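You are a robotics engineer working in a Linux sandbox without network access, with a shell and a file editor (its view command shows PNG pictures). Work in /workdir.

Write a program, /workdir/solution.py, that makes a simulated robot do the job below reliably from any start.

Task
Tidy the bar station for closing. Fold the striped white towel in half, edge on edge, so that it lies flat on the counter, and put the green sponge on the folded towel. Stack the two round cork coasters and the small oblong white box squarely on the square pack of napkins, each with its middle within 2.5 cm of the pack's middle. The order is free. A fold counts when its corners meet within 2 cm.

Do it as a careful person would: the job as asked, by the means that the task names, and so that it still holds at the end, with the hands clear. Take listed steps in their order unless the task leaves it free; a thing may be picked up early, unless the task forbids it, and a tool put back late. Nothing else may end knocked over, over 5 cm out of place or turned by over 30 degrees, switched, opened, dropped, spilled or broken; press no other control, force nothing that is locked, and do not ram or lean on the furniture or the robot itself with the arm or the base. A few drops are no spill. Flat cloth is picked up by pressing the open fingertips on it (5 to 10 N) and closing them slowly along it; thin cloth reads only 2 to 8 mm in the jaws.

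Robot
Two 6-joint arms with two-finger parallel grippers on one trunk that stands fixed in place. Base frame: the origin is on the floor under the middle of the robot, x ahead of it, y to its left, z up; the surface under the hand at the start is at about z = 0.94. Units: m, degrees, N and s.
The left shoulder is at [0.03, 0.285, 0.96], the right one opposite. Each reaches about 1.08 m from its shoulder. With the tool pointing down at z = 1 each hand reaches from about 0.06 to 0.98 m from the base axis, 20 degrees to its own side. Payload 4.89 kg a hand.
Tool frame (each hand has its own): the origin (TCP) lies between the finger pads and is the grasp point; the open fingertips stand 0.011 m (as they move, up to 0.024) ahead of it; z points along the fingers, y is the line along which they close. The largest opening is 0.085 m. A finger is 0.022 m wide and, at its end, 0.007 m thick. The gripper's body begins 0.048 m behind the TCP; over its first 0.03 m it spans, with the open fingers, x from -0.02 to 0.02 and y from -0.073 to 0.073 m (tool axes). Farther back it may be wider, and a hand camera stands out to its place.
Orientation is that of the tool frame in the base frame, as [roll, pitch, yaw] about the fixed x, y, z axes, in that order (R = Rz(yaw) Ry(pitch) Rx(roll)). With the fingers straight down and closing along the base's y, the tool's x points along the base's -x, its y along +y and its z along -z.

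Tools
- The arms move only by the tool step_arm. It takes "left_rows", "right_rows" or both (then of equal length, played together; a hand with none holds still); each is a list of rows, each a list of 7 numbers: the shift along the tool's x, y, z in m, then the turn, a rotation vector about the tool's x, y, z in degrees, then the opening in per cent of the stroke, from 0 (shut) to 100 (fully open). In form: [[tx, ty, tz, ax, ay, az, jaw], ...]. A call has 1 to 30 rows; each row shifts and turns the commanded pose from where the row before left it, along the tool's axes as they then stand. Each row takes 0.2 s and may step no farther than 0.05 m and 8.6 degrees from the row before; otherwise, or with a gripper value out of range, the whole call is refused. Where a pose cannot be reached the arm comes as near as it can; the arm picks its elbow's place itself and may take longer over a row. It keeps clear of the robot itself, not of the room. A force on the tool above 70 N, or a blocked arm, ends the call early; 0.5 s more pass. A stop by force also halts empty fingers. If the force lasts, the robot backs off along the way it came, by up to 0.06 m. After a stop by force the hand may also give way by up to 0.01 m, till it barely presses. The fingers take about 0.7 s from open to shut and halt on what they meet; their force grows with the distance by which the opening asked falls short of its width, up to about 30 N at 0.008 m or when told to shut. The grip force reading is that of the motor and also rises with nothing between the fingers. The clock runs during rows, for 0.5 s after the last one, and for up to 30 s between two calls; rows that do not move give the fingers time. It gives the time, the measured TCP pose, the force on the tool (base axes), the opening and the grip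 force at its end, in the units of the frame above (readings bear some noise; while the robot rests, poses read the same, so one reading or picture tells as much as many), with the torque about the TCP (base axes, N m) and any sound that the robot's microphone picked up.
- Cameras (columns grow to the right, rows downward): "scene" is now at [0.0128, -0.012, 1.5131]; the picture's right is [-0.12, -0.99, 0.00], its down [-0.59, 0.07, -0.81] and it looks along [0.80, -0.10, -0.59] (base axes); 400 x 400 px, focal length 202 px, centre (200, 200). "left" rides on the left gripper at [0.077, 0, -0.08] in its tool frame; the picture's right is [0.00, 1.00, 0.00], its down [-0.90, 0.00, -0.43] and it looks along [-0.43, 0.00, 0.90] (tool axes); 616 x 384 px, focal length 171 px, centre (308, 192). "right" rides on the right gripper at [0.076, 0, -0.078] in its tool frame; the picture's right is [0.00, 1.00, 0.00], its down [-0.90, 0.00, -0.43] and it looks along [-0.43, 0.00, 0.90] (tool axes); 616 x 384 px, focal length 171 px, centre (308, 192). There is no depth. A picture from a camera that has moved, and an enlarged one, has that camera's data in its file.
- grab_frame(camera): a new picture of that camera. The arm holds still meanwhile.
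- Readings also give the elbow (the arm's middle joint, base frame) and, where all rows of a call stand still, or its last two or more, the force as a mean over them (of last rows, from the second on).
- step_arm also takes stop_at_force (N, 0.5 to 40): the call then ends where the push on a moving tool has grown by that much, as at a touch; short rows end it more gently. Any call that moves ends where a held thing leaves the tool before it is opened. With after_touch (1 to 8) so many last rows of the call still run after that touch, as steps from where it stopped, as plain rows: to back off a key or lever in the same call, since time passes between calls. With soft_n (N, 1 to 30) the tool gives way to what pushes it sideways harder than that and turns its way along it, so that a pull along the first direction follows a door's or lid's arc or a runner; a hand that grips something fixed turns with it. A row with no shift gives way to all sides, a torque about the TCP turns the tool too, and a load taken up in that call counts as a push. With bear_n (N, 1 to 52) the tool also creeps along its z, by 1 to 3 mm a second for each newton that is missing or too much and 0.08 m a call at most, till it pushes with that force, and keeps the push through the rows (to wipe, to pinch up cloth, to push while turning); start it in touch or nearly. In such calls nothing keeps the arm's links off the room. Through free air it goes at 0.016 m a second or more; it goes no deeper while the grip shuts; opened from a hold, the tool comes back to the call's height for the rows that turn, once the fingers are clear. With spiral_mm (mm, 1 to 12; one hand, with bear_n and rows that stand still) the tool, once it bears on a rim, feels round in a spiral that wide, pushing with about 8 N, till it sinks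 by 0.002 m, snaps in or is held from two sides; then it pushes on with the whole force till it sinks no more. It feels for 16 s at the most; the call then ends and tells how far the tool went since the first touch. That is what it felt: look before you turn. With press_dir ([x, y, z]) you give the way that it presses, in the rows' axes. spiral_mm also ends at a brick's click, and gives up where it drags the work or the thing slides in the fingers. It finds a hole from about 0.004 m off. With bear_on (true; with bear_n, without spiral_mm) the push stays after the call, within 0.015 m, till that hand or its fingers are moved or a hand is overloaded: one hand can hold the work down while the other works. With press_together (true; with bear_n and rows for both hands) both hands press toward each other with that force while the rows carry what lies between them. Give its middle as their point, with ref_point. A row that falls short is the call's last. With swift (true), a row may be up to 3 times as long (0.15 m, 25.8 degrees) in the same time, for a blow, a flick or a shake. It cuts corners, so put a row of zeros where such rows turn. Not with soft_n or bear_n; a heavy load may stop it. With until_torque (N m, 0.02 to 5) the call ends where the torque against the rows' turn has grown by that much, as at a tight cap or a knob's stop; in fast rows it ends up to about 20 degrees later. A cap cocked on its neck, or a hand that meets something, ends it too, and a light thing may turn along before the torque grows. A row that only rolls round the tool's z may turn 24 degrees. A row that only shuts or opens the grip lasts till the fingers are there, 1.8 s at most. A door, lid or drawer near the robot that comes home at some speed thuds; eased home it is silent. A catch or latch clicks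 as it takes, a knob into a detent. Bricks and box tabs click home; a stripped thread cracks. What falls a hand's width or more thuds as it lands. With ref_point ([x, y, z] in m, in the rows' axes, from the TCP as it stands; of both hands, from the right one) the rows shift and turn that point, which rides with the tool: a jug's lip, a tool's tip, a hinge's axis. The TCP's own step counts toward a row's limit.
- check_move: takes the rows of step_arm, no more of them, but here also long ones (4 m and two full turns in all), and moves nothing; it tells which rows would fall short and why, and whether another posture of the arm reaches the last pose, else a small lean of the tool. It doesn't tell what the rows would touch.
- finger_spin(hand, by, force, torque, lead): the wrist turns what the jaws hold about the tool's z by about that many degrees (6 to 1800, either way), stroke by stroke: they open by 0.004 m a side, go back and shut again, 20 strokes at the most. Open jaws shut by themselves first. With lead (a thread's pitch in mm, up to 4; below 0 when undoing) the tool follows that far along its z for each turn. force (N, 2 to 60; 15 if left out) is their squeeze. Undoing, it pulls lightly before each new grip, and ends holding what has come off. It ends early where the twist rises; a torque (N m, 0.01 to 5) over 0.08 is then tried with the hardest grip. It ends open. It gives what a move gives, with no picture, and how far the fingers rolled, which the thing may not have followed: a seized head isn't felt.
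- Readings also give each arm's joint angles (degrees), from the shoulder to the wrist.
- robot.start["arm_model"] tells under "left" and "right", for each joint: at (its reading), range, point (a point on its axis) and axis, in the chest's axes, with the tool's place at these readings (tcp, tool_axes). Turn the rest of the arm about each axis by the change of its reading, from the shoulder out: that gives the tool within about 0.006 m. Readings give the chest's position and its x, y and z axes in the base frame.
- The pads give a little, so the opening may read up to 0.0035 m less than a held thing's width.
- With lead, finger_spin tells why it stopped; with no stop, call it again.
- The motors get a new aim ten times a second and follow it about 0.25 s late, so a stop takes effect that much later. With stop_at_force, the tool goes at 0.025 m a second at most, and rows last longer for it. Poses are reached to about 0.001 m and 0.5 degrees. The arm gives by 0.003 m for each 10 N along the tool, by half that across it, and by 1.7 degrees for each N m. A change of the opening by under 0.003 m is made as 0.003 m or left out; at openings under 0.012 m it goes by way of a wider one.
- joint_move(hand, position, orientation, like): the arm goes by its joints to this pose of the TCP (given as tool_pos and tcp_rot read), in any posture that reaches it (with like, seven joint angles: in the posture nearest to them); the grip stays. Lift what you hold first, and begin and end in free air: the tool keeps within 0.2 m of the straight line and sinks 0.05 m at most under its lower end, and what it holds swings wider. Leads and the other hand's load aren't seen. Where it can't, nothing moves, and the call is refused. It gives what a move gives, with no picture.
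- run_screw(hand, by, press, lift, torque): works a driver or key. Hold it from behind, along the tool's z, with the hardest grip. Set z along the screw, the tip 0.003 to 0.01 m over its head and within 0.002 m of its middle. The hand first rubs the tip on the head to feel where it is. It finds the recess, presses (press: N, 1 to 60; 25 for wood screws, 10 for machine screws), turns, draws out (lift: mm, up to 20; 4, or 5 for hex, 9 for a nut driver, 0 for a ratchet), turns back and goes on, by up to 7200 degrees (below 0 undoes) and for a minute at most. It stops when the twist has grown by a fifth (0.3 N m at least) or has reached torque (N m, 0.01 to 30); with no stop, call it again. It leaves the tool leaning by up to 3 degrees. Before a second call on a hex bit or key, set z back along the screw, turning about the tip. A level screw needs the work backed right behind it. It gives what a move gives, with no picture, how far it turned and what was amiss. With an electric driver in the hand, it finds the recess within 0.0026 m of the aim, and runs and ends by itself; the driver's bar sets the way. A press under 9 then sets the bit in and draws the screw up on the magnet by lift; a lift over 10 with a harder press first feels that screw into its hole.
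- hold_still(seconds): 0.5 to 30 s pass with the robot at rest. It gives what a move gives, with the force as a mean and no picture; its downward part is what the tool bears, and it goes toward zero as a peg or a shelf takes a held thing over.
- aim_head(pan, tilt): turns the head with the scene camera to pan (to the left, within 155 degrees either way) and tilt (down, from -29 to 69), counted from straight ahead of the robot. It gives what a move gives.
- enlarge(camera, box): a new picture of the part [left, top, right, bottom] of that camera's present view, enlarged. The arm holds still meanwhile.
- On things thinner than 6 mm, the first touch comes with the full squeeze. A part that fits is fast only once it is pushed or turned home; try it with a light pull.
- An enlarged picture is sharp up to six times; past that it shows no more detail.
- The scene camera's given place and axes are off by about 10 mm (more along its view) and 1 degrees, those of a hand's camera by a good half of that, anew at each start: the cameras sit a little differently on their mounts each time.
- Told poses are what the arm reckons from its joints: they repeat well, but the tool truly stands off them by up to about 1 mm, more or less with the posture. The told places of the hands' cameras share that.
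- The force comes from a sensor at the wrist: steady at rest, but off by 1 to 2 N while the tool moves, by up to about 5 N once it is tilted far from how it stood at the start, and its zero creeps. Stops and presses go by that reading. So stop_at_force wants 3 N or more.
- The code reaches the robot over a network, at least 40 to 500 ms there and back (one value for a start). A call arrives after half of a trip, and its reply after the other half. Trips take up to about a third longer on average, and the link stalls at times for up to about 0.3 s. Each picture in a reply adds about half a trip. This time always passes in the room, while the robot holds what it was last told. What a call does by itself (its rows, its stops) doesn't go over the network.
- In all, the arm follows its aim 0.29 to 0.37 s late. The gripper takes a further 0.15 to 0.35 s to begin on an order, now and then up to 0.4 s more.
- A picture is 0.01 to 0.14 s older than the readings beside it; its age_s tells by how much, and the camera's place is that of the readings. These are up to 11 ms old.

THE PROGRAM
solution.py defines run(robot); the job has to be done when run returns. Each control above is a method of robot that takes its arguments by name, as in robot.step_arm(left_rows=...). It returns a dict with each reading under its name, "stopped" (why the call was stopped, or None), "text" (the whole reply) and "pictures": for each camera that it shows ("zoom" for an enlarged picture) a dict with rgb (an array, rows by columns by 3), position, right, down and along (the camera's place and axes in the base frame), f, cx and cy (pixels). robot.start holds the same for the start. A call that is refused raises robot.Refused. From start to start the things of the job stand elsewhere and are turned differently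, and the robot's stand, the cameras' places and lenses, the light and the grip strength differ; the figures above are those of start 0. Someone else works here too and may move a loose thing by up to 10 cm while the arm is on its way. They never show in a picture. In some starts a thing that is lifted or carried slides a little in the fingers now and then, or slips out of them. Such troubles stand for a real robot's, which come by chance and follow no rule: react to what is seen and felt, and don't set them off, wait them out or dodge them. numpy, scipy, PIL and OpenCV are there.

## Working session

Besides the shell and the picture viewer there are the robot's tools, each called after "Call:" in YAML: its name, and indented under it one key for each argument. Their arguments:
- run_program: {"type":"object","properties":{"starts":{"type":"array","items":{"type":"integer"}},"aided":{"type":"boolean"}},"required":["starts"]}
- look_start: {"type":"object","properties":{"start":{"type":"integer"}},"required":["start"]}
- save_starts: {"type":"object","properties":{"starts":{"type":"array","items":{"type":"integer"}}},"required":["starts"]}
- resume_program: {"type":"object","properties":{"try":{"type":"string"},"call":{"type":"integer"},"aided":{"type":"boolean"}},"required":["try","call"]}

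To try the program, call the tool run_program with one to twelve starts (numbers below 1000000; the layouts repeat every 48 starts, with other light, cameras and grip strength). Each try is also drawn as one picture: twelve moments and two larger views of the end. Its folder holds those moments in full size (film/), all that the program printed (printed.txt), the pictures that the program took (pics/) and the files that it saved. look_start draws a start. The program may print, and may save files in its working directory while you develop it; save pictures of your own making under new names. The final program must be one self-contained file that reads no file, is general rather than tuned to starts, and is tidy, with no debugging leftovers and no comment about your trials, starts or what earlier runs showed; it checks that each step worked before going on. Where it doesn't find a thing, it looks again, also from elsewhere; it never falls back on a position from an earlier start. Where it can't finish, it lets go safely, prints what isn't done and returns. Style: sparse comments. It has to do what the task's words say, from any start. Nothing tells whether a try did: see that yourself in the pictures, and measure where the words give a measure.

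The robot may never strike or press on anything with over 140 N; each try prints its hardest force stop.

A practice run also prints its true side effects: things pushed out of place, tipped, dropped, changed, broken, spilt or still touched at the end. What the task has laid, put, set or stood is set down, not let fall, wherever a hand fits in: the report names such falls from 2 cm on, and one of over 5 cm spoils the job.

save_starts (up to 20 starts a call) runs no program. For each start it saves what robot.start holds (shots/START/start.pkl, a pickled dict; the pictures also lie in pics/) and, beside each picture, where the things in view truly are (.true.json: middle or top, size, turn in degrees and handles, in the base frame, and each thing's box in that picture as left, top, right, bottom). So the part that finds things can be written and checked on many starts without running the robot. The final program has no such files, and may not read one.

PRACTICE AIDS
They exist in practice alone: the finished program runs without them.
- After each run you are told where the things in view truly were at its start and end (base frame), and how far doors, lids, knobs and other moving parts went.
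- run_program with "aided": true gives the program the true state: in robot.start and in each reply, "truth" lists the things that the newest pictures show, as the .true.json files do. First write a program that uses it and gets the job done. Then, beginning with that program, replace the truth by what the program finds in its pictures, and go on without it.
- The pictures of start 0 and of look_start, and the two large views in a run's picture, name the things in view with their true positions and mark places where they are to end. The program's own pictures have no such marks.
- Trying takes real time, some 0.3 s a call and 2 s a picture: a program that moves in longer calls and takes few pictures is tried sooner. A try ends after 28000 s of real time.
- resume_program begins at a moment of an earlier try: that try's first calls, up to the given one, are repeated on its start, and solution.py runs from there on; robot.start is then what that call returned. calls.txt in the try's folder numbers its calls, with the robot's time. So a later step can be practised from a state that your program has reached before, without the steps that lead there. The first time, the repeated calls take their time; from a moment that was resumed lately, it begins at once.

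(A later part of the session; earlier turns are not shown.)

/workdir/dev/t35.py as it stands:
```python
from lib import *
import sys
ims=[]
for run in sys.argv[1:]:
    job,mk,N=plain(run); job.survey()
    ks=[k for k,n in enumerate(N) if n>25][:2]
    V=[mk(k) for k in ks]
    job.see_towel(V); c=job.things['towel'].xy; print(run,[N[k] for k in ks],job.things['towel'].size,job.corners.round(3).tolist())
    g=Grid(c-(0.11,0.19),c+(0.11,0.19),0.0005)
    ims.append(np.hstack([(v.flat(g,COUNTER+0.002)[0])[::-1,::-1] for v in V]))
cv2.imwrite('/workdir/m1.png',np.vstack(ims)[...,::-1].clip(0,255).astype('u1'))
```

Call:
run_program:
  starts: [252,253,254,255,256,257,258,259,260,261,262,263]

```text
start 252: the program ran to its end; ended at 245 s after 120 calls; force stops 0; side effects: none; picture: runs/048_start252/film.png
truly, at the start (base frame, m): bar towel middle [0.544, 0.281, 0.941], its own corners [[0.69, 0.123, 0.941], [0.692, 0.425, 0.941], [0.408, 0.433, 0.941], [0.406, 0.132, 0.943]], 100% lying open; mixing counter top [0.76, -0.55, 0.94], turned 90.0 degrees; coaster middle [0.553, -0.047, 0.943], turned 4.0 degrees; napkin pack middle [0.825, -0.102, 0.96], turned 29.0 degrees; coaster middle [0.456, -0.201, 0.943], turned 144.0 degrees; cocktail pick box middle [0.833, 0.063, 0.955], turned 90.0 degrees; sponge middle [0.993, 0.404, 0.956]; rinser plate middle [0.695, -0.238, 0.963], slid to -0.0 (shut 0.0, open 0.006); ice block middle [0.64, -0.458, 1.01], turned 85.0 degrees
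truly, at the end (base frame, m): bar towel middle [0.506, 0.276, 0.942], its own corners [[0.572, 0.118, 0.943], [0.578, 0.42, 0.943], [0.575, 0.426, 0.941], [0.57, 0.126, 0.941]], 52% lying open; mixing counter top [0.76, -0.55, 0.94], turned 90.0 degrees; coaster middle [0.826, -0.105, 0.983], turned -6.0 degrees; napkin pack middle [0.825, -0.102, 0.96], turned 29.0 degrees; coaster middle [0.826, -0.105, 0.989], turned 131.0 degrees; cocktail pick box middle [0.824, -0.104, 1.007], turned 119.0 degrees; sponge middle [0.51, 0.274, 0.958]; ice block middle [0.64, -0.458, 1.01], turned 85.0 degrees; cutting board middle [0.579, -0.534, 0.96], turned 92.0 degrees; small shaker tin middle [0.775, -0.475, 1.183], turned 90.0 degrees; rinser plate middle [0.695, -0.238, 0.963], slid to -0.0 (shut 0.0, open 0.006); shaker tin middle [0.775, -0.475, 1.05], turned 90.0 degrees
truly, parts that move: rinser plate slides from 0 (shut) to 6 (open) mm: -0 at the start, -0 to -0 on the way, -0 at the end

start 253: the program ran to its end; ended at 237 s after 121 calls; force stops 0; side effects: none; picture: runs/048_start253/film.png
truly, at the start (base frame, m): bar towel middle [0.594, 0.281, 0.941], its own corners [[0.74, 0.123, 0.941], [0.742, 0.425, 0.941], [0.458, 0.433, 0.941], [0.456, 0.132, 0.943]], 100% lying open; mixing counter top [0.81, -0.55, 0.94], turned 90.0 degrees; coaster middle [0.636, -0.051, 0.943], turned 82.0 degrees; napkin pack middle [0.914, -0.029, 0.96], turned -19.0 degrees; coaster middle [0.553, -0.256, 0.943], turned 136.0 degrees; cocktail pick box middle [0.838, 0.093, 0.955], turned 90.0 degrees; sponge middle [0.898, 0.292, 0.956]
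truly, at the end (base frame, m): bar towel middle [0.555, 0.285, 0.942], its own corners [[0.62, 0.127, 0.943], [0.629, 0.429, 0.943], [0.627, 0.433, 0.941], [0.616, 0.132, 0.941]], 51% lying open; mixing counter top [0.81, -0.55, 0.94], turned 90.0 degrees; coaster middle [0.914, -0.03, 0.983], turned 82.0 degrees; napkin pack middle [0.914, -0.029, 0.96], turned -20.0 degrees; coaster middle [0.913, -0.032, 0.989], turned 144.0 degrees; cocktail pick box middle [0.915, -0.031, 1.007], turned 71.0 degrees; sponge middle [0.56, 0.283, 0.958]; cutting board middle [0.629, -0.534, 0.96], turned 92.0 degrees; ice block middle [0.69, -0.458, 1.01], turned 85.0 degrees
truly, parts that move: rinser plate slides from 0 (shut) to 6 (open) mm: -0 at the start, -0 to -0 on the way, -0 at the end

start 254: the program ran to its end; ended at 237 s after 124 calls; force stops 0; side effects: none; picture: runs/048_start254/film.png
truly, at the start (base frame, m): bar towel middle [0.544, 0.231, 0.941], its own corners [[0.69, 0.073, 0.941], [0.692, 0.375, 0.941], [0.408, 0.383, 0.941], [0.406, 0.082, 0.943]], 100% lying open; coaster middle [0.545, -0.104, 0.943], turned 134.0 degrees; napkin pack middle [0.816, 0.126, 0.96], turned -31.0 degrees; coaster middle [0.504, -0.285, 0.943], turned 43.0 degrees; cocktail pick box middle [0.932, 0.247, 0.955], turned 90.0 degrees; sponge middle [0.931, 0.342, 0.956]
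truly, at the end (base frame, m): bar towel middle [0.504, 0.232, 0.942], its own corners [[0.569, 0.074, 0.943], [0.579, 0.376, 0.943], [0.575, 0.38, 0.941], [0.564, 0.079, 0.941]], 51% lying open; coaster middle [0.818, 0.123, 0.983], turned 123.0 degrees; napkin pack middle [0.816, 0.126, 0.96], turned -31.0 degrees; coaster middle [0.818, 0.122, 0.989], turned 52.0 degrees; cocktail pick box middle [0.818, 0.124, 1.007], turned 60.0 degrees; sponge middle [0.509, 0.23, 0.958]; ice block middle [0.64, -0.508, 1.01], turned 85.0 degrees; cutting board middle [0.579, -0.584, 0.96], turned 92.0 degrees; rinser plate middle [0.695, -0.288, 0.963], slid to -0.0 (shut 0.0, open 0.006); small shaker tin middle [0.775, -0.525, 1.183], turned 90.0 degrees
truly, parts that move: rinser plate slides from 0 (shut) to 6 (open) mm: -0 at the start, -0 to -0 on the way, -0 at the end

start 255: the program ran to its end; ended at 244 s after 134 calls; force stops 0; side effects: none; picture: runs/048_start255/film.png
truly, at the start (base frame, m): bar towel middle [0.594, 0.281, 0.941], its own corners [[0.74, 0.123, 0.941], [0.742, 0.425, 0.941], [0.458, 0.433, 0.941], [0.456, 0.132, 0.943]], 100% lying open; coaster middle [0.509, -0.1, 0.943], turned -52.0 degrees; napkin pack middle [0.679, -0.081, 0.96], turned 54.0 degrees; coaster middle [0.506, -0.248, 0.943], turned -16.0 degrees; cocktail pick box middle [0.796, 0.325, 0.955], turned 90.0 degrees; sponge middle [1.004, 0.233, 0.956]; rinser plate middle [0.745, -0.238, 0.963], slid to -0.0 (shut 0.0, open 0.006); ice block middle [0.69, -0.458, 1.01], turned 85.0 degrees
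truly, at the end (base frame, m): bar towel middle [0.553, 0.283, 0.942], its own corners [[0.62, 0.124, 0.943], [0.63, 0.426, 0.943], [0.621, 0.432, 0.941], [0.614, 0.13, 0.941]], 51% lying open; mixing counter top [0.81, -0.55, 0.94], turned 90.0 degrees; coaster middle [0.681, -0.082, 0.983], turned -85.0 degrees; napkin pack middle [0.679, -0.081, 0.96], turned 54.0 degrees; coaster middle [0.682, -0.081, 0.989], turned -37.0 degrees; cocktail pick box middle [0.679, -0.08, 1.007], turned 54.0 degrees; sponge middle [0.555, 0.285, 0.958]; cutting board middle [0.629, -0.534, 0.96], turned 92.0 degrees; ice block middle [0.69, -0.458, 1.01], turned 85.0 degrees
truly, parts that move: rinser plate slides from 0 (shut) to 6 (open) mm: -0 at the start, -0 to -0 on the way, -0 at the end
Trouble: a move fell short: stopped in row 8 (left hand): the held thing left the tool; the commanded pose is now the measured one

start 256: the program ran to its end; ended at 253 s after 123 calls; force stops 0; side effects: none; picture: runs/048_start256/film.png
truly, at the start (base frame, m): bar towel middle [0.544, 0.131, 0.941], its own corners [[0.69, -0.027, 0.941], [0.692, 0.275, 0.941], [0.408, 0.283, 0.941], [0.406, -0.018, 0.943]], 100% lying open; mixing counter top [0.76, -0.7, 0.94], turned 90.0 degrees; coaster middle [0.507, -0.155, 0.943], turned -10.0 degrees; napkin pack middle [0.871, -0.219, 0.96], turned 28.0 degrees; coaster middle [0.469, -0.314, 0.943], turned 76.0 degrees; cocktail pick box middle [0.987, 0.124, 0.955], turned 90.0 degrees; sponge middle [0.999, -0.012, 0.956]; rinser plate middle [0.695, -0.388, 0.963], slid to -0.0 (shut 0.0, open 0.006); ice block middle [0.64, -0.608, 1.01], turned 85.0 degrees
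truly, at the end (base frame, m): bar towel middle [0.505, 0.134, 0.942], its own corners [[0.571, -0.024, 0.943], [0.578, 0.278, 0.943], [0.575, 0.281, 0.941], [0.566, -0.02, 0.941]], 51% lying open; coaster middle [0.869, -0.218, 0.983], turned -31.0 degrees; napkin pack middle [0.871, -0.219, 0.96], turned 28.0 degrees; coaster middle [0.87, -0.218, 0.989], turned 62.0 degrees; cocktail pick box middle [0.871, -0.218, 1.007], turned 28.0 degrees; sponge middle [0.509, 0.132, 0.958]; ice block middle [0.64, -0.608, 1.01], turned 85.0 degrees; rinser plate middle [0.695, -0.388, 0.963], slid to -0.0 (shut 0.0, open 0.006); cutting board middle [0.579, -0.684, 0.96], turned 92.0 degrees
truly, parts that move: rinser plate slides from 0 (shut) to 6 (open) mm: -0 at the start, -0 to -0 on the way, -0 at the end

start 257: the program ran to its end; ended at 231 s after 121 calls; force stops 0; side effects: none; picture: runs/048_start257/film.png
truly, at the start (base frame, m): bar towel middle [0.544, 0.231, 0.941], its own corners [[0.69, 0.073, 0.941], [0.692, 0.375, 0.941], [0.408, 0.383, 0.941], [0.406, 0.082, 0.943]], 100% lying open; mixing counter top [0.76, -0.6, 0.94], turned 90.0 degrees; coaster middle [0.48, 0.001, 0.943], turned 49.0 degrees; napkin pack middle [0.875, -0.05, 0.96], turned 179.0 degrees; coaster middle [0.506, -0.199, 0.943], turned 170.0 degrees; cocktail pick box middle [0.994, -0.035, 0.955], turned 90.0 degrees; sponge middle [0.824, 0.156, 0.956]; rinser plate middle [0.695, -0.288, 0.963], slid to -0.0 (shut 0.0, open 0.006); ice block middle [0.64, -0.508, 1.01], turned 85.0 degrees
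truly, at the end (base frame, m): bar towel middle [0.508, 0.233, 0.942], its own corners [[0.575, 0.075, 0.942], [0.578, 0.377, 0.943], [0.574, 0.386, 0.941], [0.579, 0.085, 0.941]], 54% lying open; coaster middle [0.875, -0.05, 0.989], turned 71.0 degrees; napkin pack middle [0.876, -0.05, 0.96], turned 179.0 degrees; coaster middle [0.874, -0.051, 0.983], turned 147.0 degrees; cocktail pick box middle [0.874, -0.051, 1.007], turned 89.0 degrees; sponge middle [0.511, 0.234, 0.958]; ice block middle [0.64, -0.508, 1.01], turned 85.0 degrees; cutting board middle [0.579, -0.584, 0.96], turned 92.0 degrees; rinser plate middle [0.695, -0.288, 0.963], slid to -0.0 (shut 0.0, open 0.006); small shaker tin middle [0.775, -0.525, 1.183], turned 90.0 degrees
truly, parts that move: rinser plate slides from 0 (shut) to 6 (open) mm: -0 at the start, -0 to -0 on the way, -0 at the end

start 258: the program ran to its end; ended at 258 s after 123 calls; force stops 0; side effects: none; picture: runs/048_start258/film.png
truly, at the start (base frame, m): bar towel middle [0.544, 0.231, 0.941], its own corners [[0.69, 0.073, 0.941], [0.692, 0.375, 0.941], [0.408, 0.383, 0.941], [0.406, 0.082, 0.943]], 100% lying open; coaster middle [0.455, -0.069, 0.943], turned -152.0 degrees; napkin pack middle [0.899, -0.104, 0.96], turned -118.0 degrees; coaster middle [0.516, -0.226, 0.943], turned -107.0 degrees; cocktail pick box middle [0.763, -0.081, 0.955], turned 90.0 degrees; sponge middle [0.982, 0.253, 0.956]; rinser plate middle [0.695, -0.288, 0.963], slid to -0.0 (shut 0.0, open 0.006)
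truly, at the end (base frame, m): bar towel middle [0.504, 0.23, 0.942], its own corners [[0.569, 0.072, 0.943], [0.58, 0.374, 0.943], [0.578, 0.377, 0.941], [0.563, 0.076, 0.941]], 51% lying open; coaster middle [0.898, -0.106, 0.989], turned -173.0 degrees; napkin pack middle [0.899, -0.104, 0.96], turned -118.0 degrees; coaster middle [0.898, -0.106, 0.983], turned -120.0 degrees; cocktail pick box middle [0.899, -0.107, 1.007], turned 62.0 degrees; sponge middle [0.507, 0.229, 0.958]; ice block middle [0.64, -0.508, 1.01], turned 85.0 degrees; cutting board middle [0.579, -0.584, 0.96], turned 92.0 degrees; rinser plate middle [0.695, -0.288, 0.963], slid to -0.0 (shut 0.0, open 0.006); small shaker tin middle [0.775, -0.525, 1.183], turned 90.0 degrees
truly, parts that move: rinser plate slides from 0 (shut) to 6 (open) mm: -0 at the start, -0 to -0 on the way, -0 at the end

start 259: the program ran to its end; ended at 262 s after 141 calls; force stops 0; side effects: none; picture: runs/048_start259/film.png
truly, at the start (base frame, m): bar towel middle [0.544, 0.231, 0.941], its own corners [[0.69, 0.073, 0.941], [0.692, 0.375, 0.941], [0.408, 0.383, 0.941], [0.406, 0.082, 0.943]], 100% lying open; coaster middle [0.448, -0.023, 0.943], turned -119.0 degrees; napkin pack middle [0.835, 0.025, 0.96], turned -124.0 degrees; coaster middle [0.445, -0.252, 0.943], turned 160.0 degrees; cocktail pick box middle [0.937, 0.312, 0.955], turned 90.0 degrees; sponge middle [0.759, 0.276, 0.956]
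truly, at the end (base frame, m): bar towel middle [0.504, 0.23, 0.942], its own corners [[0.57, 0.073, 0.943], [0.576, 0.375, 0.943], [0.576, 0.377, 0.941], [0.565, 0.076, 0.941]], 51% lying open; coaster middle [0.836, 0.022, 0.983], turned -140.0 degrees; napkin pack middle [0.835, 0.025, 0.96], turned -124.0 degrees; coaster middle [0.836, 0.022, 0.989], turned 149.0 degrees; cocktail pick box middle [0.836, 0.022, 1.007], turned 56.0 degrees; sponge middle [0.506, 0.236, 0.958]; ice block middle [0.64, -0.508, 1.01], turned 85.0 degrees; cutting board middle [0.579, -0.584, 0.96], turned 92.0 degrees; rinser plate middle [0.695, -0.288, 0.963], slid to -0.0 (shut 0.0, open 0.006); small shaker tin middle [0.775, -0.525, 1.183], turned 90.0 degrees
truly, parts that move: rinser plate slides from 0 (shut) to 6 (open) mm: -0 at the start, -0 to -0 on the way, -0 at the end
Trouble: the fingers met something on their way down

start 260: the program ran to its end; ended at 216 s after 119 calls; force stops 0; side effects: none; picture: runs/048_start260/film.png
truly, at the start (base frame, m): bar towel middle [0.544, 0.231, 0.941], its own corners [[0.69, 0.073, 0.941], [0.692, 0.375, 0.941], [0.408, 0.383, 0.941], [0.406, 0.082, 0.943]], 100% lying open; coaster middle [0.529, -0.023, 0.943], turned 63.0 degrees; napkin pack middle [0.67, -0.098, 0.96], turned -62.0 degrees; coaster middle [0.521, -0.305, 0.943], turned -98.0 degrees; cocktail pick box middle [0.846, 0.031, 0.955], turned 90.0 degrees; sponge middle [0.816, 0.122, 0.956]; rinser plate middle [0.695, -0.288, 0.963], slid to -0.0 (shut 0.0, open 0.006)
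truly, at the end (base frame, m): bar towel middle [0.505, 0.232, 0.942], its own corners [[0.573, 0.074, 0.943], [0.58, 0.376, 0.943], [0.571, 0.382, 0.941], [0.568, 0.08, 0.941]], 52% lying open; napkin pack middle [0.67, -0.098, 0.96], turned -62.0 degrees; coaster middle [0.671, -0.098, 0.989], turned -100.0 degrees; cocktail pick box middle [0.672, -0.1, 1.007], turned 118.0 degrees; sponge middle [0.507, 0.229, 0.958]; ice block middle [0.64, -0.508, 1.01], turned 85.0 degrees; cutting board middle [0.579, -0.584, 0.96], turned 92.0 degrees; rinser plate middle [0.695, -0.288, 0.963], slid to -0.0 (shut 0.0, open 0.006); small shaker tin middle [0.775, -0.525, 1.183], turned 90.0 degrees
truly, parts that move: rinser plate slides from 0 (shut) to 6 (open) mm: -0 at the start, -0 to -0 on the way, -0 at the end

start 261: the program ran to its end; ended at 285 s after 132 calls; force stops 0; side effects: none; picture: runs/048_start261/film.png
truly, at the start (base frame, m): bar towel middle [0.544, 0.232, 0.941], its own corners [[0.689, 0.074, 0.941], [0.692, 0.375, 0.941], [0.408, 0.383, 0.941], [0.406, 0.082, 0.943]], 100% lying open; coaster middle [0.481, -0.036, 0.943], turned 159.0 degrees; napkin pack middle [0.625, -0.057, 0.96], turned 43.0 degrees; coaster middle [0.512, -0.235, 0.943], turned 53.0 degrees; cocktail pick box middle [0.889, -0.068, 0.955], turned 90.0 degrees; sponge middle [0.75, 0.189, 0.956]
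truly, at the end (base frame, m): bar towel middle [0.503, 0.23, 0.942], its own corners [[0.571, 0.073, 0.943], [0.577, 0.374, 0.943], [0.573, 0.378, 0.941], [0.565, 0.077, 0.941]], 51% lying open; coaster middle [0.627, -0.053, 0.983], turned 161.0 degrees; napkin pack middle [0.625, -0.057, 0.96], turned 43.0 degrees; coaster middle [0.627, -0.056, 0.989], turned 53.0 degrees; cocktail pick box middle [0.628, -0.054, 1.007], turned 133.0 degrees; sponge middle [0.506, 0.231, 0.958]; ice block middle [0.64, -0.508, 1.01], turned 85.0 degrees; cutting board middle [0.579, -0.584, 0.96], turned 92.0 degrees; rinser plate middle [0.695, -0.288, 0.963], slid to -0.0 (shut 0.0, open 0.006); small shaker tin middle [0.775, -0.525, 1.183], turned 90.0 degrees
truly, parts that move: rinser plate slides from 0 (shut) to 6 (open) mm: -0 at the start, -0 to -0 on the way, -0 at the end
Trouble: the fingers met something on their way down

start 262: the program ran to its end; ended at 239 s after 124 calls; force stops 0; side effects: none; picture: runs/048_start262/film.png
truly, at the start (base frame, m): bar towel middle [0.544, 0.182, 0.941], its own corners [[0.69, 0.024, 0.941], [0.692, 0.325, 0.941], [0.408, 0.333, 0.941], [0.406, 0.032, 0.943]], 100% lying open; mixing counter top [0.76, -0.65, 0.94], turned 90.0 degrees; coaster middle [0.466, -0.035, 0.943], turned 88.0 degrees; napkin pack middle [0.881, -0.116, 0.96], turned -121.0 degrees; coaster middle [0.47, -0.205, 0.943], turned 6.0 degrees; cocktail pick box middle [1.0, 0.094, 0.955], turned 90.0 degrees; sponge middle [0.796, 0.221, 0.956]; rinser plate middle [0.695, -0.338, 0.963], slid to -0.0 (shut 0.0, open 0.006); ice block middle [0.64, -0.558, 1.01], turned 85.0 degrees; small shaker tin middle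 [0.775, -0.575, 1.183], turned 90.0 degrees; shaker tin middle [0.775, -0.575, 1.05], turned 90.0 degrees
truly, at the end (base frame, m): bar towel middle [0.504, 0.182, 0.942], its own corners [[0.572, 0.025, 0.943], [0.576, 0.326, 0.943], [0.575, 0.33, 0.941], [0.565, 0.028, 0.941]], 51% lying open; coaster middle [0.881, -0.115, 0.989], turned 34.0 degrees; napkin pack middle [0.881, -0.116, 0.96], turned -121.0 degrees; coaster middle [0.88, -0.116, 0.983], turned -19.0 degrees; cocktail pick box middle [0.881, -0.116, 1.007], turned 60.0 degrees; sponge middle [0.509, 0.183, 0.958]; ice block middle [0.64, -0.558, 1.01], turned 85.0 degrees; cutting board middle [0.579, -0.634, 0.96], turned 92.0 degrees; rinser plate middle [0.695, -0.338, 0.963], slid to -0.0 (shut 0.0, open 0.006)
truly, parts that move: rinser plate slides from 0 (shut) to 6 (open) mm: -0 at the start, -0 to -0 on the way, -0 at the end

start 263: the program ran to its end; ended at 336 s after 142 calls; force stops 0; side effects: none; picture: runs/048_start263/film.png
truly, at the start (base frame, m): bar towel middle [0.716, -0.017, 0.941], its own corners [[0.931, -0.026, 0.941], [0.719, 0.189, 0.941], [0.513, -0.006, 0.941], [0.724, -0.221, 0.943]], 100% lying open; mixing counter top [1.457, -0.453, 0.94], turned 135.0 degrees; coaster middle [0.833, -0.252, 0.943], turned 111.0 degrees; napkin pack middle [0.919, -0.116, 0.96], turned -30.0 degrees; coaster middle [1.033, -0.383, 0.943], turned -3.0 degrees; cocktail pick box middle [0.985, 0.199, 0.955], turned 135.0 degrees; sponge middle [1.03, 0.385, 0.956]
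truly, at the end (base frame, m): bar towel middle [0.69, -0.043, 0.942], its own corners [[0.849, -0.11, 0.943], [0.644, 0.112, 0.943], [0.632, 0.111, 0.941], [0.84, -0.107, 0.941]], 52% lying open; coaster middle [0.92, -0.119, 0.983], turned 110.0 degrees; napkin pack middle [0.919, -0.116, 0.96], turned -30.0 degrees; coaster middle [0.92, -0.12, 0.989], turned 5.0 degrees; cocktail pick box middle [0.919, -0.119, 1.007], turned 60.0 degrees; sponge middle [0.692, -0.046, 0.958]
truly, parts that move: rinser plate slides from 0 (shut) to 6 (open) mm: -0 at the start, -0 to -0 on the way, -0 at the end
```

View /workdir/runs/048_start260/film.png

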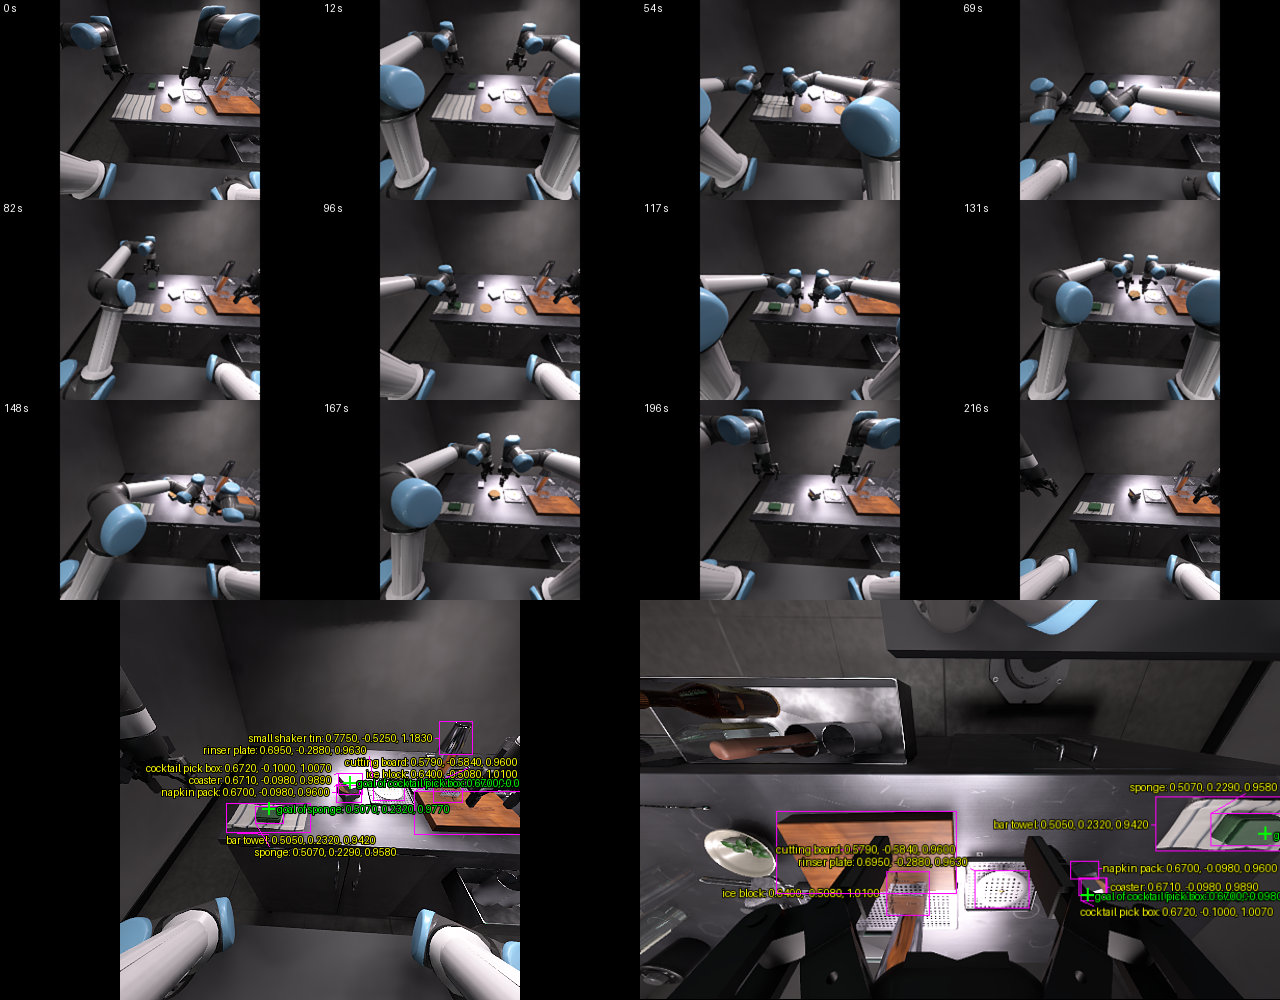

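Call:
run_program:
  starts: [264,265,266,267,268,269,270,271,272,273,274,275]

```text
start 264: the program ran to its end; ended at 432 s after 182 calls; force stops 0; side effects: none; picture: runs/049_start264/film.png
truly, at the start (base frame, m): bar towel middle [0.956, -0.131, 0.941], its own corners [[0.81, 0.026, 0.941], [0.808, -0.275, 0.941], [1.092, -0.283, 0.941], [1.094, 0.018, 0.943]], 100% lying open; mixing counter top [0.74, 0.7, 0.94], turned -90.0 degrees; coaster middle [1.018, 0.148, 0.943], turned -144.0 degrees; napkin pack middle [0.73, 0.235, 0.96], turned -23.0 degrees; coaster middle [1.014, 0.371, 0.943], turned 100.0 degrees; cocktail pick box middle [0.435, 0.051, 0.955], turned -90.0 degrees; sponge middle [0.689, -0.13, 0.956]; rinser plate middle [0.805, 0.388, 0.963], slid to -0.0 (shut 0.0, open 0.006); small shaker tin middle [0.725, 0.625, 1.183], turned -90.0 degrees
truly, at the end (base frame, m): bar towel middle [0.79, -0.068, 0.942], its own corners [[0.863, 0.085, 0.941], [0.853, -0.216, 0.941], [0.858, -0.219, 0.943], [0.862, 0.082, 0.945]], 54% lying open; mixing counter top [0.74, 0.7, 0.94], turned -90.0 degrees; coaster middle [0.728, 0.234, 0.983], turned -112.0 degrees; napkin pack middle [0.73, 0.235, 0.96], turned -23.0 degrees; coaster middle [0.728, 0.234, 0.989], turned 133.0 degrees; cocktail pick box middle [0.729, 0.236, 1.007], turned -113.0 degrees; sponge middle [0.795, -0.072, 0.958]; small shaker tin middle [0.725, 0.625, 1.183], turned -90.0 degrees
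truly, parts that move: rinser plate slides from 0 (shut) to 6 (open) mm: -0 at the start, -0 to -0 on the way, -0 at the end

start 265: the program ran to its end; ended at 357 s after 168 calls; force stops 0; side effects: none; picture: runs/049_start265/film.png
truly, at the start (base frame, m): bar towel middle [0.956, -0.131, 0.941], its own corners [[0.81, 0.026, 0.941], [0.808, -0.275, 0.941], [1.092, -0.283, 0.941], [1.094, 0.018, 0.943]], 100% lying open; mixing counter top [0.74, 0.7, 0.94], turned -90.0 degrees; coaster middle [1.063, 0.113, 0.943], turned 19.0 degrees; napkin pack middle [0.822, 0.092, 0.96], turned 64.0 degrees; coaster middle [0.969, 0.262, 0.943], turned 136.0 degrees; cocktail pick box middle [0.421, 0.054, 0.955], turned -90.0 degrees; sponge middle [0.693, 0.049, 0.956]; rinser plate middle [0.805, 0.388, 0.963], slid to -0.0 (shut 0.0, open 0.006)
truly, at the end (base frame, m): bar towel middle [0.761, -0.127, 0.942], its own corners [[0.833, 0.027, 0.941], [0.825, -0.275, 0.941], [0.83, -0.278, 0.943], [0.832, 0.024, 0.945]], 54% lying open; mixing counter top [0.74, 0.7, 0.94], turned -90.0 degrees; coaster middle [0.82, 0.091, 0.989], turned 19.0 degrees; napkin pack middle [0.822, 0.092, 0.96], turned 64.0 degrees; coaster middle [0.821, 0.094, 0.983], turned 130.0 degrees; cocktail pick box middle [0.822, 0.092, 1.007], turned -115.0 degrees; sponge middle [0.765, -0.13, 0.958]; small shaker tin middle [0.725, 0.625, 1.183], turned -90.0 degrees
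truly, parts that move: rinser plate slides from 0 (shut) to 6 (open) mm: -0 at the start, -0 to -0 on the way, -0 at the end

start 266: the program ran to its end; ended at 244 s after 121 calls; force stops 0; side effects: none; picture: runs/049_start266/film.png
truly, at the start (base frame, m): bar towel middle [0.544, 0.281, 0.941], its own corners [[0.69, 0.123, 0.941], [0.692, 0.425, 0.941], [0.408, 0.433, 0.941], [0.406, 0.132, 0.943]], 100% lying open; coaster middle [0.58, -0.016, 0.943], turned 84.0 degrees; napkin pack middle [0.725, -0.015, 0.96], turned -106.0 degrees; coaster middle [0.492, -0.188, 0.943], turned 65.0 degrees; cocktail pick box middle [0.879, -0.013, 0.955], turned 90.0 degrees; sponge middle [0.751, 0.143, 0.956]; rinser plate middle [0.695, -0.238, 0.963], slid to -0.0 (shut 0.0, open 0.006)
truly, at the end (base frame, m): bar towel middle [0.505, 0.281, 0.942], its own corners [[0.569, 0.124, 0.943], [0.579, 0.425, 0.943], [0.586, 0.424, 0.941], [0.56, 0.123, 0.941]], 52% lying open; mixing counter top [0.76, -0.55, 0.94], turned 90.0 degrees; coaster middle [0.725, -0.015, 0.983], turned 62.0 degrees; napkin pack middle [0.725, -0.015, 0.96], turned -106.0 degrees; coaster middle [0.725, -0.016, 0.989], turned 65.0 degrees; cocktail pick box middle [0.727, -0.017, 1.007], turned 74.0 degrees; sponge middle [0.507, 0.283, 0.958]; ice block middle [0.64, -0.458, 1.01], turned 85.0 degrees; cutting board middle [0.579, -0.534, 0.96], turned 92.0 degrees; small shaker tin middle [0.775, -0.475, 1.183], turned 90.0 degrees; rinser plate middle [0.695, -0.238, 0.963], slid to -0.0 (shut 0.0, open 0.006); shaker tin middle [0.775, -0.475, 1.05], turned 90.0 degrees
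truly, parts that move: rinser plate slides from 0 (shut) to 6 (open) mm: -0 at the start, -0 to -0 on the way, -0 at the end

start 267: the program ran to its end; ended at 247 s after 138 calls; force stops 0; side effects: none; picture: runs/049_start267/film.png
truly, at the start (base frame, m): bar towel middle [0.544, 0.232, 0.941], its own corners [[0.689, 0.074, 0.941], [0.692, 0.375, 0.941], [0.408, 0.383, 0.941], [0.406, 0.082, 0.943]], 100% lying open; coaster middle [0.451, -0.092, 0.943], turned 117.0 degrees; napkin pack middle [0.694, 0.007, 0.96], turned 162.0 degrees; coaster middle [0.513, -0.284, 0.943], turned 79.0 degrees; cocktail pick box middle [0.934, 0.293, 0.955], turned 90.0 degrees; sponge middle [0.94, 0.194, 0.956]; rinser plate middle [0.695, -0.288, 0.963], slid to -0.0 (shut 0.0, open 0.006)
truly, at the end (base frame, m): bar towel middle [0.507, 0.231, 0.942], its own corners [[0.573, 0.073, 0.943], [0.582, 0.375, 0.943], [0.58, 0.378, 0.941], [0.566, 0.077, 0.941]], 51% lying open; coaster middle [0.696, 0.005, 0.983], turned 126.0 degrees; napkin pack middle [0.694, 0.007, 0.96], turned 162.0 degrees; coaster middle [0.696, 0.008, 0.989], turned 89.0 degrees; cocktail pick box middle [0.694, 0.005, 1.007], turned 72.0 degrees; sponge middle [0.509, 0.23, 0.958]; ice block middle [0.64, -0.508, 1.01], turned 85.0 degrees; cutting board middle [0.579, -0.584, 0.96], turned 92.0 degrees; rinser plate middle [0.695, -0.288, 0.963], slid to -0.0 (shut 0.0, open 0.006); small shaker tin middle [0.775, -0.525, 1.183], turned 90.0 degrees
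truly, parts that move: rinser plate slides from 0 (shut) to 6 (open) mm: -0 at the start, -0 to -0 on the way, -0 at the end
Trouble: the fingers met something on their way down

start 268: the program ran to its end; ended at 233 s after 122 calls; force stops 0; side effects: none; picture: runs/049_start268/film.png
truly, at the start (base frame, m): bar towel middle [0.544, 0.231, 0.941], its own corners [[0.69, 0.073, 0.941], [0.692, 0.375, 0.941], [0.408, 0.383, 0.941], [0.406, 0.082, 0.943]], 100% lying open; coaster middle [0.475, -0.006, 0.943], turned 129.0 degrees; napkin pack middle [0.649, 0.011, 0.96], turned 29.0 degrees; coaster middle [0.494, -0.163, 0.943], turned -2.0 degrees; cocktail pick box middle [0.874, -0.085, 0.955], turned 90.0 degrees; sponge middle [0.908, 0.145, 0.956]; rinser plate middle [0.695, -0.288, 0.963], slid to -0.0 (shut 0.0, open 0.006); ice block middle [0.64, -0.508, 1.01], turned 85.0 degrees; small shaker tin middle [0.775, -0.525, 1.183], turned 90.0 degrees; shaker tin middle [0.775, -0.525, 1.05], turned 90.0 degrees
truly, at the end (base frame, m): bar towel middle [0.499, 0.234, 0.943], its own corners [[0.574, 0.079, 0.943], [0.567, 0.381, 0.943], [0.561, 0.387, 0.941], [0.567, 0.085, 0.941]], 49% lying open; coaster middle [0.65, 0.011, 0.983], turned 117.0 degrees; napkin pack middle [0.649, 0.011, 0.96], turned 30.0 degrees; coaster middle [0.649, 0.01, 0.989], turned -2.0 degrees; cocktail pick box middle [0.651, 0.013, 1.007], turned 119.0 degrees; sponge middle [0.508, 0.241, 0.958]; ice block middle [0.64, -0.508, 1.01], turned 85.0 degrees; cutting board middle [0.579, -0.584, 0.96], turned 92.0 degrees; rinser plate middle [0.695, -0.288, 0.963], slid to -0.0 (shut 0.0, open 0.006); small shaker tin middle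 [0.775, -0.525, 1.183], turned 90.0 degrees
truly, parts that move: rinser plate slides from 0 (shut) to 6 (open) mm: -0 at the start, -0 to -0 on the way, -0 at the end

start 269: the program ran to its end; ended at 222 s after 123 calls; force stops 0; side effects: none; picture: runs/049_start269/film.png
truly, at the start (base frame, m): bar towel middle [0.544, 0.281, 0.941], its own corners [[0.69, 0.123, 0.941], [0.692, 0.425, 0.941], [0.408, 0.433, 0.941], [0.406, 0.132, 0.943]], 100% lying open; coaster middle [0.574, -0.025, 0.943], turned -110.0 degrees; napkin pack middle [0.837, 0.063, 0.96], turned -122.0 degrees; coaster middle [0.464, -0.275, 0.943], turned 9.0 degrees; cocktail pick box middle [0.881, 0.203, 0.955], turned 90.0 degrees; sponge middle [0.766, 0.407, 0.956]; rinser plate middle [0.695, -0.238, 0.963], slid to -0.0 (shut 0.0, open 0.006); ice block middle [0.64, -0.458, 1.01], turned 85.0 degrees
truly, at the end (base frame, m): bar towel middle [0.506, 0.282, 0.942], its own corners [[0.57, 0.123, 0.943], [0.582, 0.424, 0.943], [0.581, 0.428, 0.941], [0.564, 0.127, 0.941]], 51% lying open; mixing counter top [0.76, -0.55, 0.94], turned 90.0 degrees; coaster middle [0.838, 0.062, 0.983], turned -121.0 degrees; napkin pack middle [0.837, 0.063, 0.96], turned -122.0 degrees; coaster middle [0.837, 0.064, 0.989], turned 7.0 degrees; cocktail pick box middle [0.837, 0.062, 1.007], turned 58.0 degrees; sponge middle [0.509, 0.28, 0.958]; ice block middle [0.64, -0.458, 1.01], turned 85.0 degrees; cutting board middle [0.579, -0.534, 0.96], turned 92.0 degrees; small shaker tin middle [0.775, -0.475, 1.183], turned 90.0 degrees; rinser plate middle [0.695, -0.238, 0.963], slid to -0.0 (shut 0.0, open 0.006); shaker tin middle [0.775, -0.475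, 1.05], turned 90.0 degrees
truly, parts that move: rinser plate slides from 0 (shut) to 6 (open) mm: -0 at the start, -0 to -0 on the way, -0 at the end

start 270: the program ran to its end; ended at 217 s after 120 calls; force stops 0; side effects: none; picture: runs/049_start270/film.png
truly, at the start (base frame, m): bar towel middle [0.544, 0.131, 0.941], its own corners [[0.69, -0.027, 0.941], [0.692, 0.275, 0.941], [0.408, 0.283, 0.941], [0.406, -0.018, 0.943]], 100% lying open; coaster middle [0.484, -0.128, 0.943], turned -25.0 degrees; napkin pack middle [0.856, -0.264, 0.96], turned -29.0 degrees; coaster middle [0.463, -0.382, 0.943], turned 161.0 degrees; cocktail pick box middle [0.805, 0.046, 0.955], turned 90.0 degrees; sponge middle [0.963, 0.044, 0.956]; rinser plate middle [0.695, -0.388, 0.963], slid to -0.0 (shut 0.0, open 0.006)
truly, at the end (base frame, m): bar towel middle [0.505, 0.132, 0.942], its own corners [[0.571, -0.026, 0.943], [0.58, 0.275, 0.943], [0.573, 0.281, 0.941], [0.567, -0.02, 0.941]], 51% lying open; coaster middle [0.855, -0.264, 0.983], turned -36.0 degrees; napkin pack middle [0.856, -0.264, 0.96], turned -29.0 degrees; coaster middle [0.855, -0.265, 0.989], turned 169.0 degrees; cocktail pick box middle [0.856, -0.264, 1.007], turned 61.0 degrees; sponge middle [0.508, 0.134, 0.958]; ice block middle [0.64, -0.608, 1.01], turned 85.0 degrees; rinser plate middle [0.695, -0.388, 0.963], slid to -0.0 (shut 0.0, open 0.006); cutting board middle [0.579, -0.684, 0.96], turned 92.0 degrees
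truly, parts that move: rinser plate slides from 0 (shut) to 6 (open) mm: -0 at the start, -0 to -0 on the way, -0 at the end

start 271: the program ran to its end; ended at 240 s after 122 calls; force stops 0; side effects: none; picture: runs/049_start271/film.png
truly, at the start (base frame, m): bar towel middle [0.544, 0.231, 0.941], its own corners [[0.69, 0.073, 0.941], [0.692, 0.375, 0.941], [0.408, 0.383, 0.941], [0.406, 0.082, 0.943]], 100% lying open; coaster middle [0.581, -0.052, 0.943], turned 83.0 degrees; napkin pack middle [0.914, -0.105, 0.96], turned 162.0 degrees; coaster middle [0.433, -0.32, 0.943], turned -12.0 degrees; cocktail pick box middle [0.757, 0.032, 0.955], turned 90.0 degrees; sponge middle [0.919, 0.323, 0.956]; rinser plate middle [0.695, -0.288, 0.963], slid to -0.0 (shut 0.0, open 0.006)
truly, at the end (base frame, m): bar towel middle [0.51, 0.234, 0.942], its own corners [[0.576, 0.075, 0.942], [0.579, 0.376, 0.943], [0.577, 0.388, 0.941], [0.584, 0.086, 0.941]], 55% lying open; coaster middle [0.914, -0.106, 0.983], turned 73.0 degrees; napkin pack middle [0.914, -0.105, 0.96], turned 163.0 degrees; coaster middle [0.914, -0.106, 0.989], turned -2.0 degrees; cocktail pick box middle [0.913, -0.106, 1.007], turned 73.0 degrees; sponge middle [0.516, 0.236, 0.958]; ice block middle [0.64, -0.508, 1.01], turned 85.0 degrees; cutting board middle [0.579, -0.584, 0.96], turned 92.0 degrees; rinser plate middle [0.695, -0.288, 0.963], slid to -0.0 (shut 0.0, open 0.006); small shaker tin middle [0.775, -0.525, 1.183], turned 90.0 degrees
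truly, parts that move: rinser plate slides from 0 (shut) to 6 (open) mm: -0 at the start, -0 to -0 on the way, -0 at the end

start 272: the program ran to its end; ended at 266 s after 140 calls; force stops 0; side effects: none; picture: runs/049_start272/film.png
truly, at the start (base frame, m): bar towel middle [0.544, 0.181, 0.941], its own corners [[0.69, 0.023, 0.941], [0.692, 0.325, 0.941], [0.408, 0.333, 0.941], [0.406, 0.032, 0.943]], 100% lying open; mixing counter top [0.76, -0.65, 0.94], turned 90.0 degrees; coaster middle [0.646, -0.116, 0.943], turned -40.0 degrees; napkin pack middle [0.879, 0.039, 0.96], turned -29.0 degrees; coaster middle [0.532, -0.303, 0.943], turned -26.0 degrees; cocktail pick box middle [0.927, -0.148, 0.955], turned 90.0 degrees; sponge middle [0.978, 0.305, 0.956]; rinser plate middle [0.695, -0.338, 0.963], slid to -0.0 (shut 0.0, open 0.006); ice block middle [0.64, -0.558, 1.01], turned 85.0 degrees; small shaker tin middle [0.775, -0.575, 1.183], turned 90.0 degrees; shaker tin middle [0.775, -0.575, 1.05], turned 90.0 degrees
truly, at the end (base frame, m): bar towel middle [0.503, 0.182, 0.942], its own corners [[0.572, 0.024, 0.943], [0.577, 0.326, 0.943], [0.572, 0.331, 0.941], [0.565, 0.029, 0.941]], 51% lying open; coaster middle [0.879, 0.037, 0.983], turned -28.0 degrees; napkin pack middle [0.879, 0.039, 0.96], turned -29.0 degrees; coaster middle [0.878, 0.037, 0.989], turned -28.0 degrees; cocktail pick box middle [0.879, 0.038, 1.007], turned 151.0 degrees; sponge middle [0.506, 0.181, 0.958]; ice block middle [0.64, -0.558, 1.01], turned 85.0 degrees; cutting board middle [0.579, -0.634, 0.96], turned 92.0 degrees; rinser plate middle [0.695, -0.338, 0.963], slid to -0.0 (shut 0.0, open 0.006)
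truly, parts that move: rinser plate slides from 0 (shut) to 6 (open) mm: -0 at the start, -0 to -0 on the way, -0 at the end
Trouble: the second coaster is not in the fingers

start 273: the program ran to its end; ended at 222 s after 121 calls; force stops 0; side effects: none; picture: runs/049_start273/film.png
truly, at the start (base frame, m): bar towel middle [0.594, 0.181, 0.941], its own corners [[0.74, 0.023, 0.941], [0.742, 0.325, 0.941], [0.458, 0.333, 0.941], [0.456, 0.032, 0.943]], 100% lying open; coaster middle [0.724, -0.037, 0.943], turned 93.0 degrees; napkin pack middle [0.751, -0.168, 0.96], turned 177.0 degrees; coaster middle [0.562, -0.345, 0.943], turned -102.0 degrees; cocktail pick box middle [0.921, -0.104, 0.955], turned 90.0 degrees; sponge middle [1.081, 0.215, 0.956]; rinser plate middle [0.745, -0.338, 0.963], slid to -0.0 (shut 0.0, open 0.006); ice block middle [0.69, -0.558, 1.01], turned 85.0 degrees
truly, at the end (base frame, m): bar towel middle [0.558, 0.184, 0.943], its own corners [[0.623, 0.025, 0.941], [0.628, 0.326, 0.941], [0.594, 0.336, 0.941], [0.58, 0.039, 0.942]], 49% lying open; napkin pack middle [0.752, -0.167, 0.96], turned 177.0 degrees; coaster middle [0.753, -0.169, 0.989], turned -135.0 degrees; cocktail pick box middle [0.752, -0.17, 1.007], turned 88.0 degrees; sponge middle [0.554, 0.183, 0.959]; ice block middle [0.69, -0.558, 1.01], turned 85.0 degrees; cutting board middle [0.629, -0.634, 0.96], turned 92.0 degrees
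truly, parts that move: rinser plate slides from 0 (shut) to 6 (open) mm: -0 at the start, -0 to -0 on the way, -0 at the end

start 274: the program ran to its end; ended at 347 s after 156 calls; force stops 0; side effects: none; picture: runs/049_start274/film.png
truly, at the start (base frame, m): bar towel middle [0.956, -0.131, 0.941], its own corners [[0.81, 0.026, 0.941], [0.808, -0.275, 0.941], [1.092, -0.283, 0.941], [1.094, 0.018, 0.943]], 100% lying open; mixing counter top [0.74, 0.7, 0.94], turned -90.0 degrees; coaster middle [1.029, 0.089, 0.943], turned 173.0 degrees; napkin pack middle [0.593, 0.239, 0.96], turned -150.0 degrees; coaster middle [0.95, 0.271, 0.943], turned -71.0 degrees; cocktail pick box middle [0.423, 0.095, 0.955], turned -90.0 degrees; sponge middle [0.58, -0.221, 0.956]; rinser plate middle [0.805, 0.388, 0.963], slid to -0.0 (shut 0.0, open 0.006); small shaker tin middle [0.725, 0.625, 1.183], turned -90.0 degrees; shaker tin middle [0.725, 0.625, 1.05], turned -90.0 degrees
truly, at the end (base frame, m): bar towel middle [0.771, -0.118, 0.942], its own corners [[0.848, 0.033, 0.941], [0.829, -0.268, 0.941], [0.837, -0.269, 0.943], [0.846, 0.032, 0.945]], 53% lying open; coaster middle [0.592, 0.239, 0.989], turned -178.0 degrees; napkin pack middle [0.593, 0.239, 0.96], turned -150.0 degrees; coaster middle [0.591, 0.239, 0.983], turned -81.0 degrees; cocktail pick box middle [0.594, 0.241, 1.007], turned -61.0 degrees; sponge middle [0.776, -0.121, 0.958]; small shaker tin middle [0.725, 0.625, 1.183], turned -90.0 degrees
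truly, parts that move: rinser plate slides from 0 (shut) to 6 (open) mm: -0 at the start, -0 to -0 on the way, -0 at the end

start 275: the program ran to its end; ended at 237 s after 120 calls; force stops 0; side effects: none; picture: runs/049_start275/film.png
truly, at the start (base frame, m): bar towel middle [0.594, 0.181, 0.941], its own corners [[0.74, 0.023, 0.941], [0.742, 0.325, 0.941], [0.458, 0.333, 0.941], [0.456, 0.032, 0.943]], 100% lying open; coaster middle [0.509, -0.093, 0.943], turned -121.0 degrees; napkin pack middle [0.888, -0.206, 0.96], turned 85.0 degrees; coaster middle [0.566, -0.326, 0.943], turned -34.0 degrees; cocktail pick box middle [0.805, 0.066, 0.955], turned 90.0 degrees; sponge middle [0.938, 0.21, 0.956]; rinser plate middle [0.745, -0.338, 0.963], slid to -0.0 (shut 0.0, open 0.006); ice block middle [0.69, -0.558, 1.01], turned 85.0 degrees
truly, at the end (base frame, m): bar towel middle [0.559, 0.183, 0.942], its own corners [[0.625, 0.025, 0.943], [0.63, 0.326, 0.943], [0.629, 0.334, 0.941], [0.628, 0.032, 0.941]], 53% lying open; coaster middle [0.887, -0.208, 0.989], turned -130.0 degrees; napkin pack middle [0.888, -0.206, 0.96], turned 85.0 degrees; coaster middle [0.886, -0.208, 0.983], turned -36.0 degrees; cocktail pick box middle [0.888, -0.208, 1.007], turned 85.0 degrees; sponge middle [0.563, 0.184, 0.958]; ice block middle [0.69, -0.558, 1.01], turned 85.0 degrees; cutting board middle [0.629, -0.634, 0.96], turned 92.0 degrees
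truly, parts that move: rinser plate slides from 0 (shut) to 6 (open) mm: -0 at the start, -0 to -0 on the way, -0 at the end
```

```bash
cd /workdir/dev; cmp ../solution.py old/final_e.py && echo same; cat ../runs/049_start273/printed.txt; sed -n 15,40p ../runs/049_start273/calls.txt | tr '\n' ';'; echo; sed -n 15,40p ../runs/049_start275/calls.txt | tr '\n' ';'; echo; ls ../runs/049_start273/film; python3 t35.py 049_start273 049_start275 049_start271
```

```text
same
15 15.8 s grab_frame;16 38.2 s step_arm;17 38.2 s grab_frame;18 38.3 s grab_frame;19 40.8 s step_arm;20 43.0 s step_arm;21 45.1 s step_arm;22 46.5 s step_arm;23 55.2 s step_arm;24 57.0 s step_arm;25 59.9 s step_arm;26 64.0 s step_arm;27 66.0 s step_arm;28 67.7 s step_arm;29 69.8 s step_arm;30 72.6 s step_arm;31 75.9 s step_arm;32 78.5 s step_arm;33 78.5 s grab_frame;34 78.6 s grab_frame;35 83.3 s step_arm;36 83.3 s grab_frame;37 85.1 s step_arm;38 88.5 s step_arm;39 91.6 s step_arm;40 98.4 s step_arm;
15 17.7 s grab_frame;16 39.2 s step_arm;17 39.3 s grab_frame;18 39.5 s grab_frame;19 42.1 s step_arm;20 44.2 s step_arm;21 46.3 s step_arm;22 47.7 s step_arm;23 55.5 s step_arm;24 57.3 s step_arm;25 60.3 s step_arm;26 64.5 s step_arm;27 66.7 s step_arm;28 68.5 s step_arm;29 70.7 s step_arm;30 73.5 s step_arm;31 77.0 s step_arm;32 79.6 s step_arm;33 79.7 s grab_frame;34 79.9 s grab_frame;35 85.9 s step_arm;36 86.1 s grab_frame;37 88.0 s step_arm;38 91.4 s step_arm;39 94.0 s step_arm;40 99.8 s step_arm;
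00_0s.png
01_12s.png
02_55s.png
03_70s.png
04_83s.png
05_98s.png
06_119s.png
07_136s.png
08_152s.png
09_170s.png
10_203s.png
11_222s.png
049_start273 [41, 42] (0.3199276030063629, 0.1409042924642563, 0.006) [[0.498, 0.339], [0.488, 0.028], [0.624, 0.022], [0.63, 0.326]]
049_start275 [41, 42] (0.31581684947013855, 0.1515696942806244, 0.006) [[0.498, 0.338], [0.488, 0.03], [0.628, 0.024], [0.628, 0.334]]
049_start271 [41, 42] (0.15199998021125793, 0.317999929189682, 0.006) [[0.58, 0.386], [0.446, 0.39], [0.44, 0.078], [0.581, 0.076]]
```

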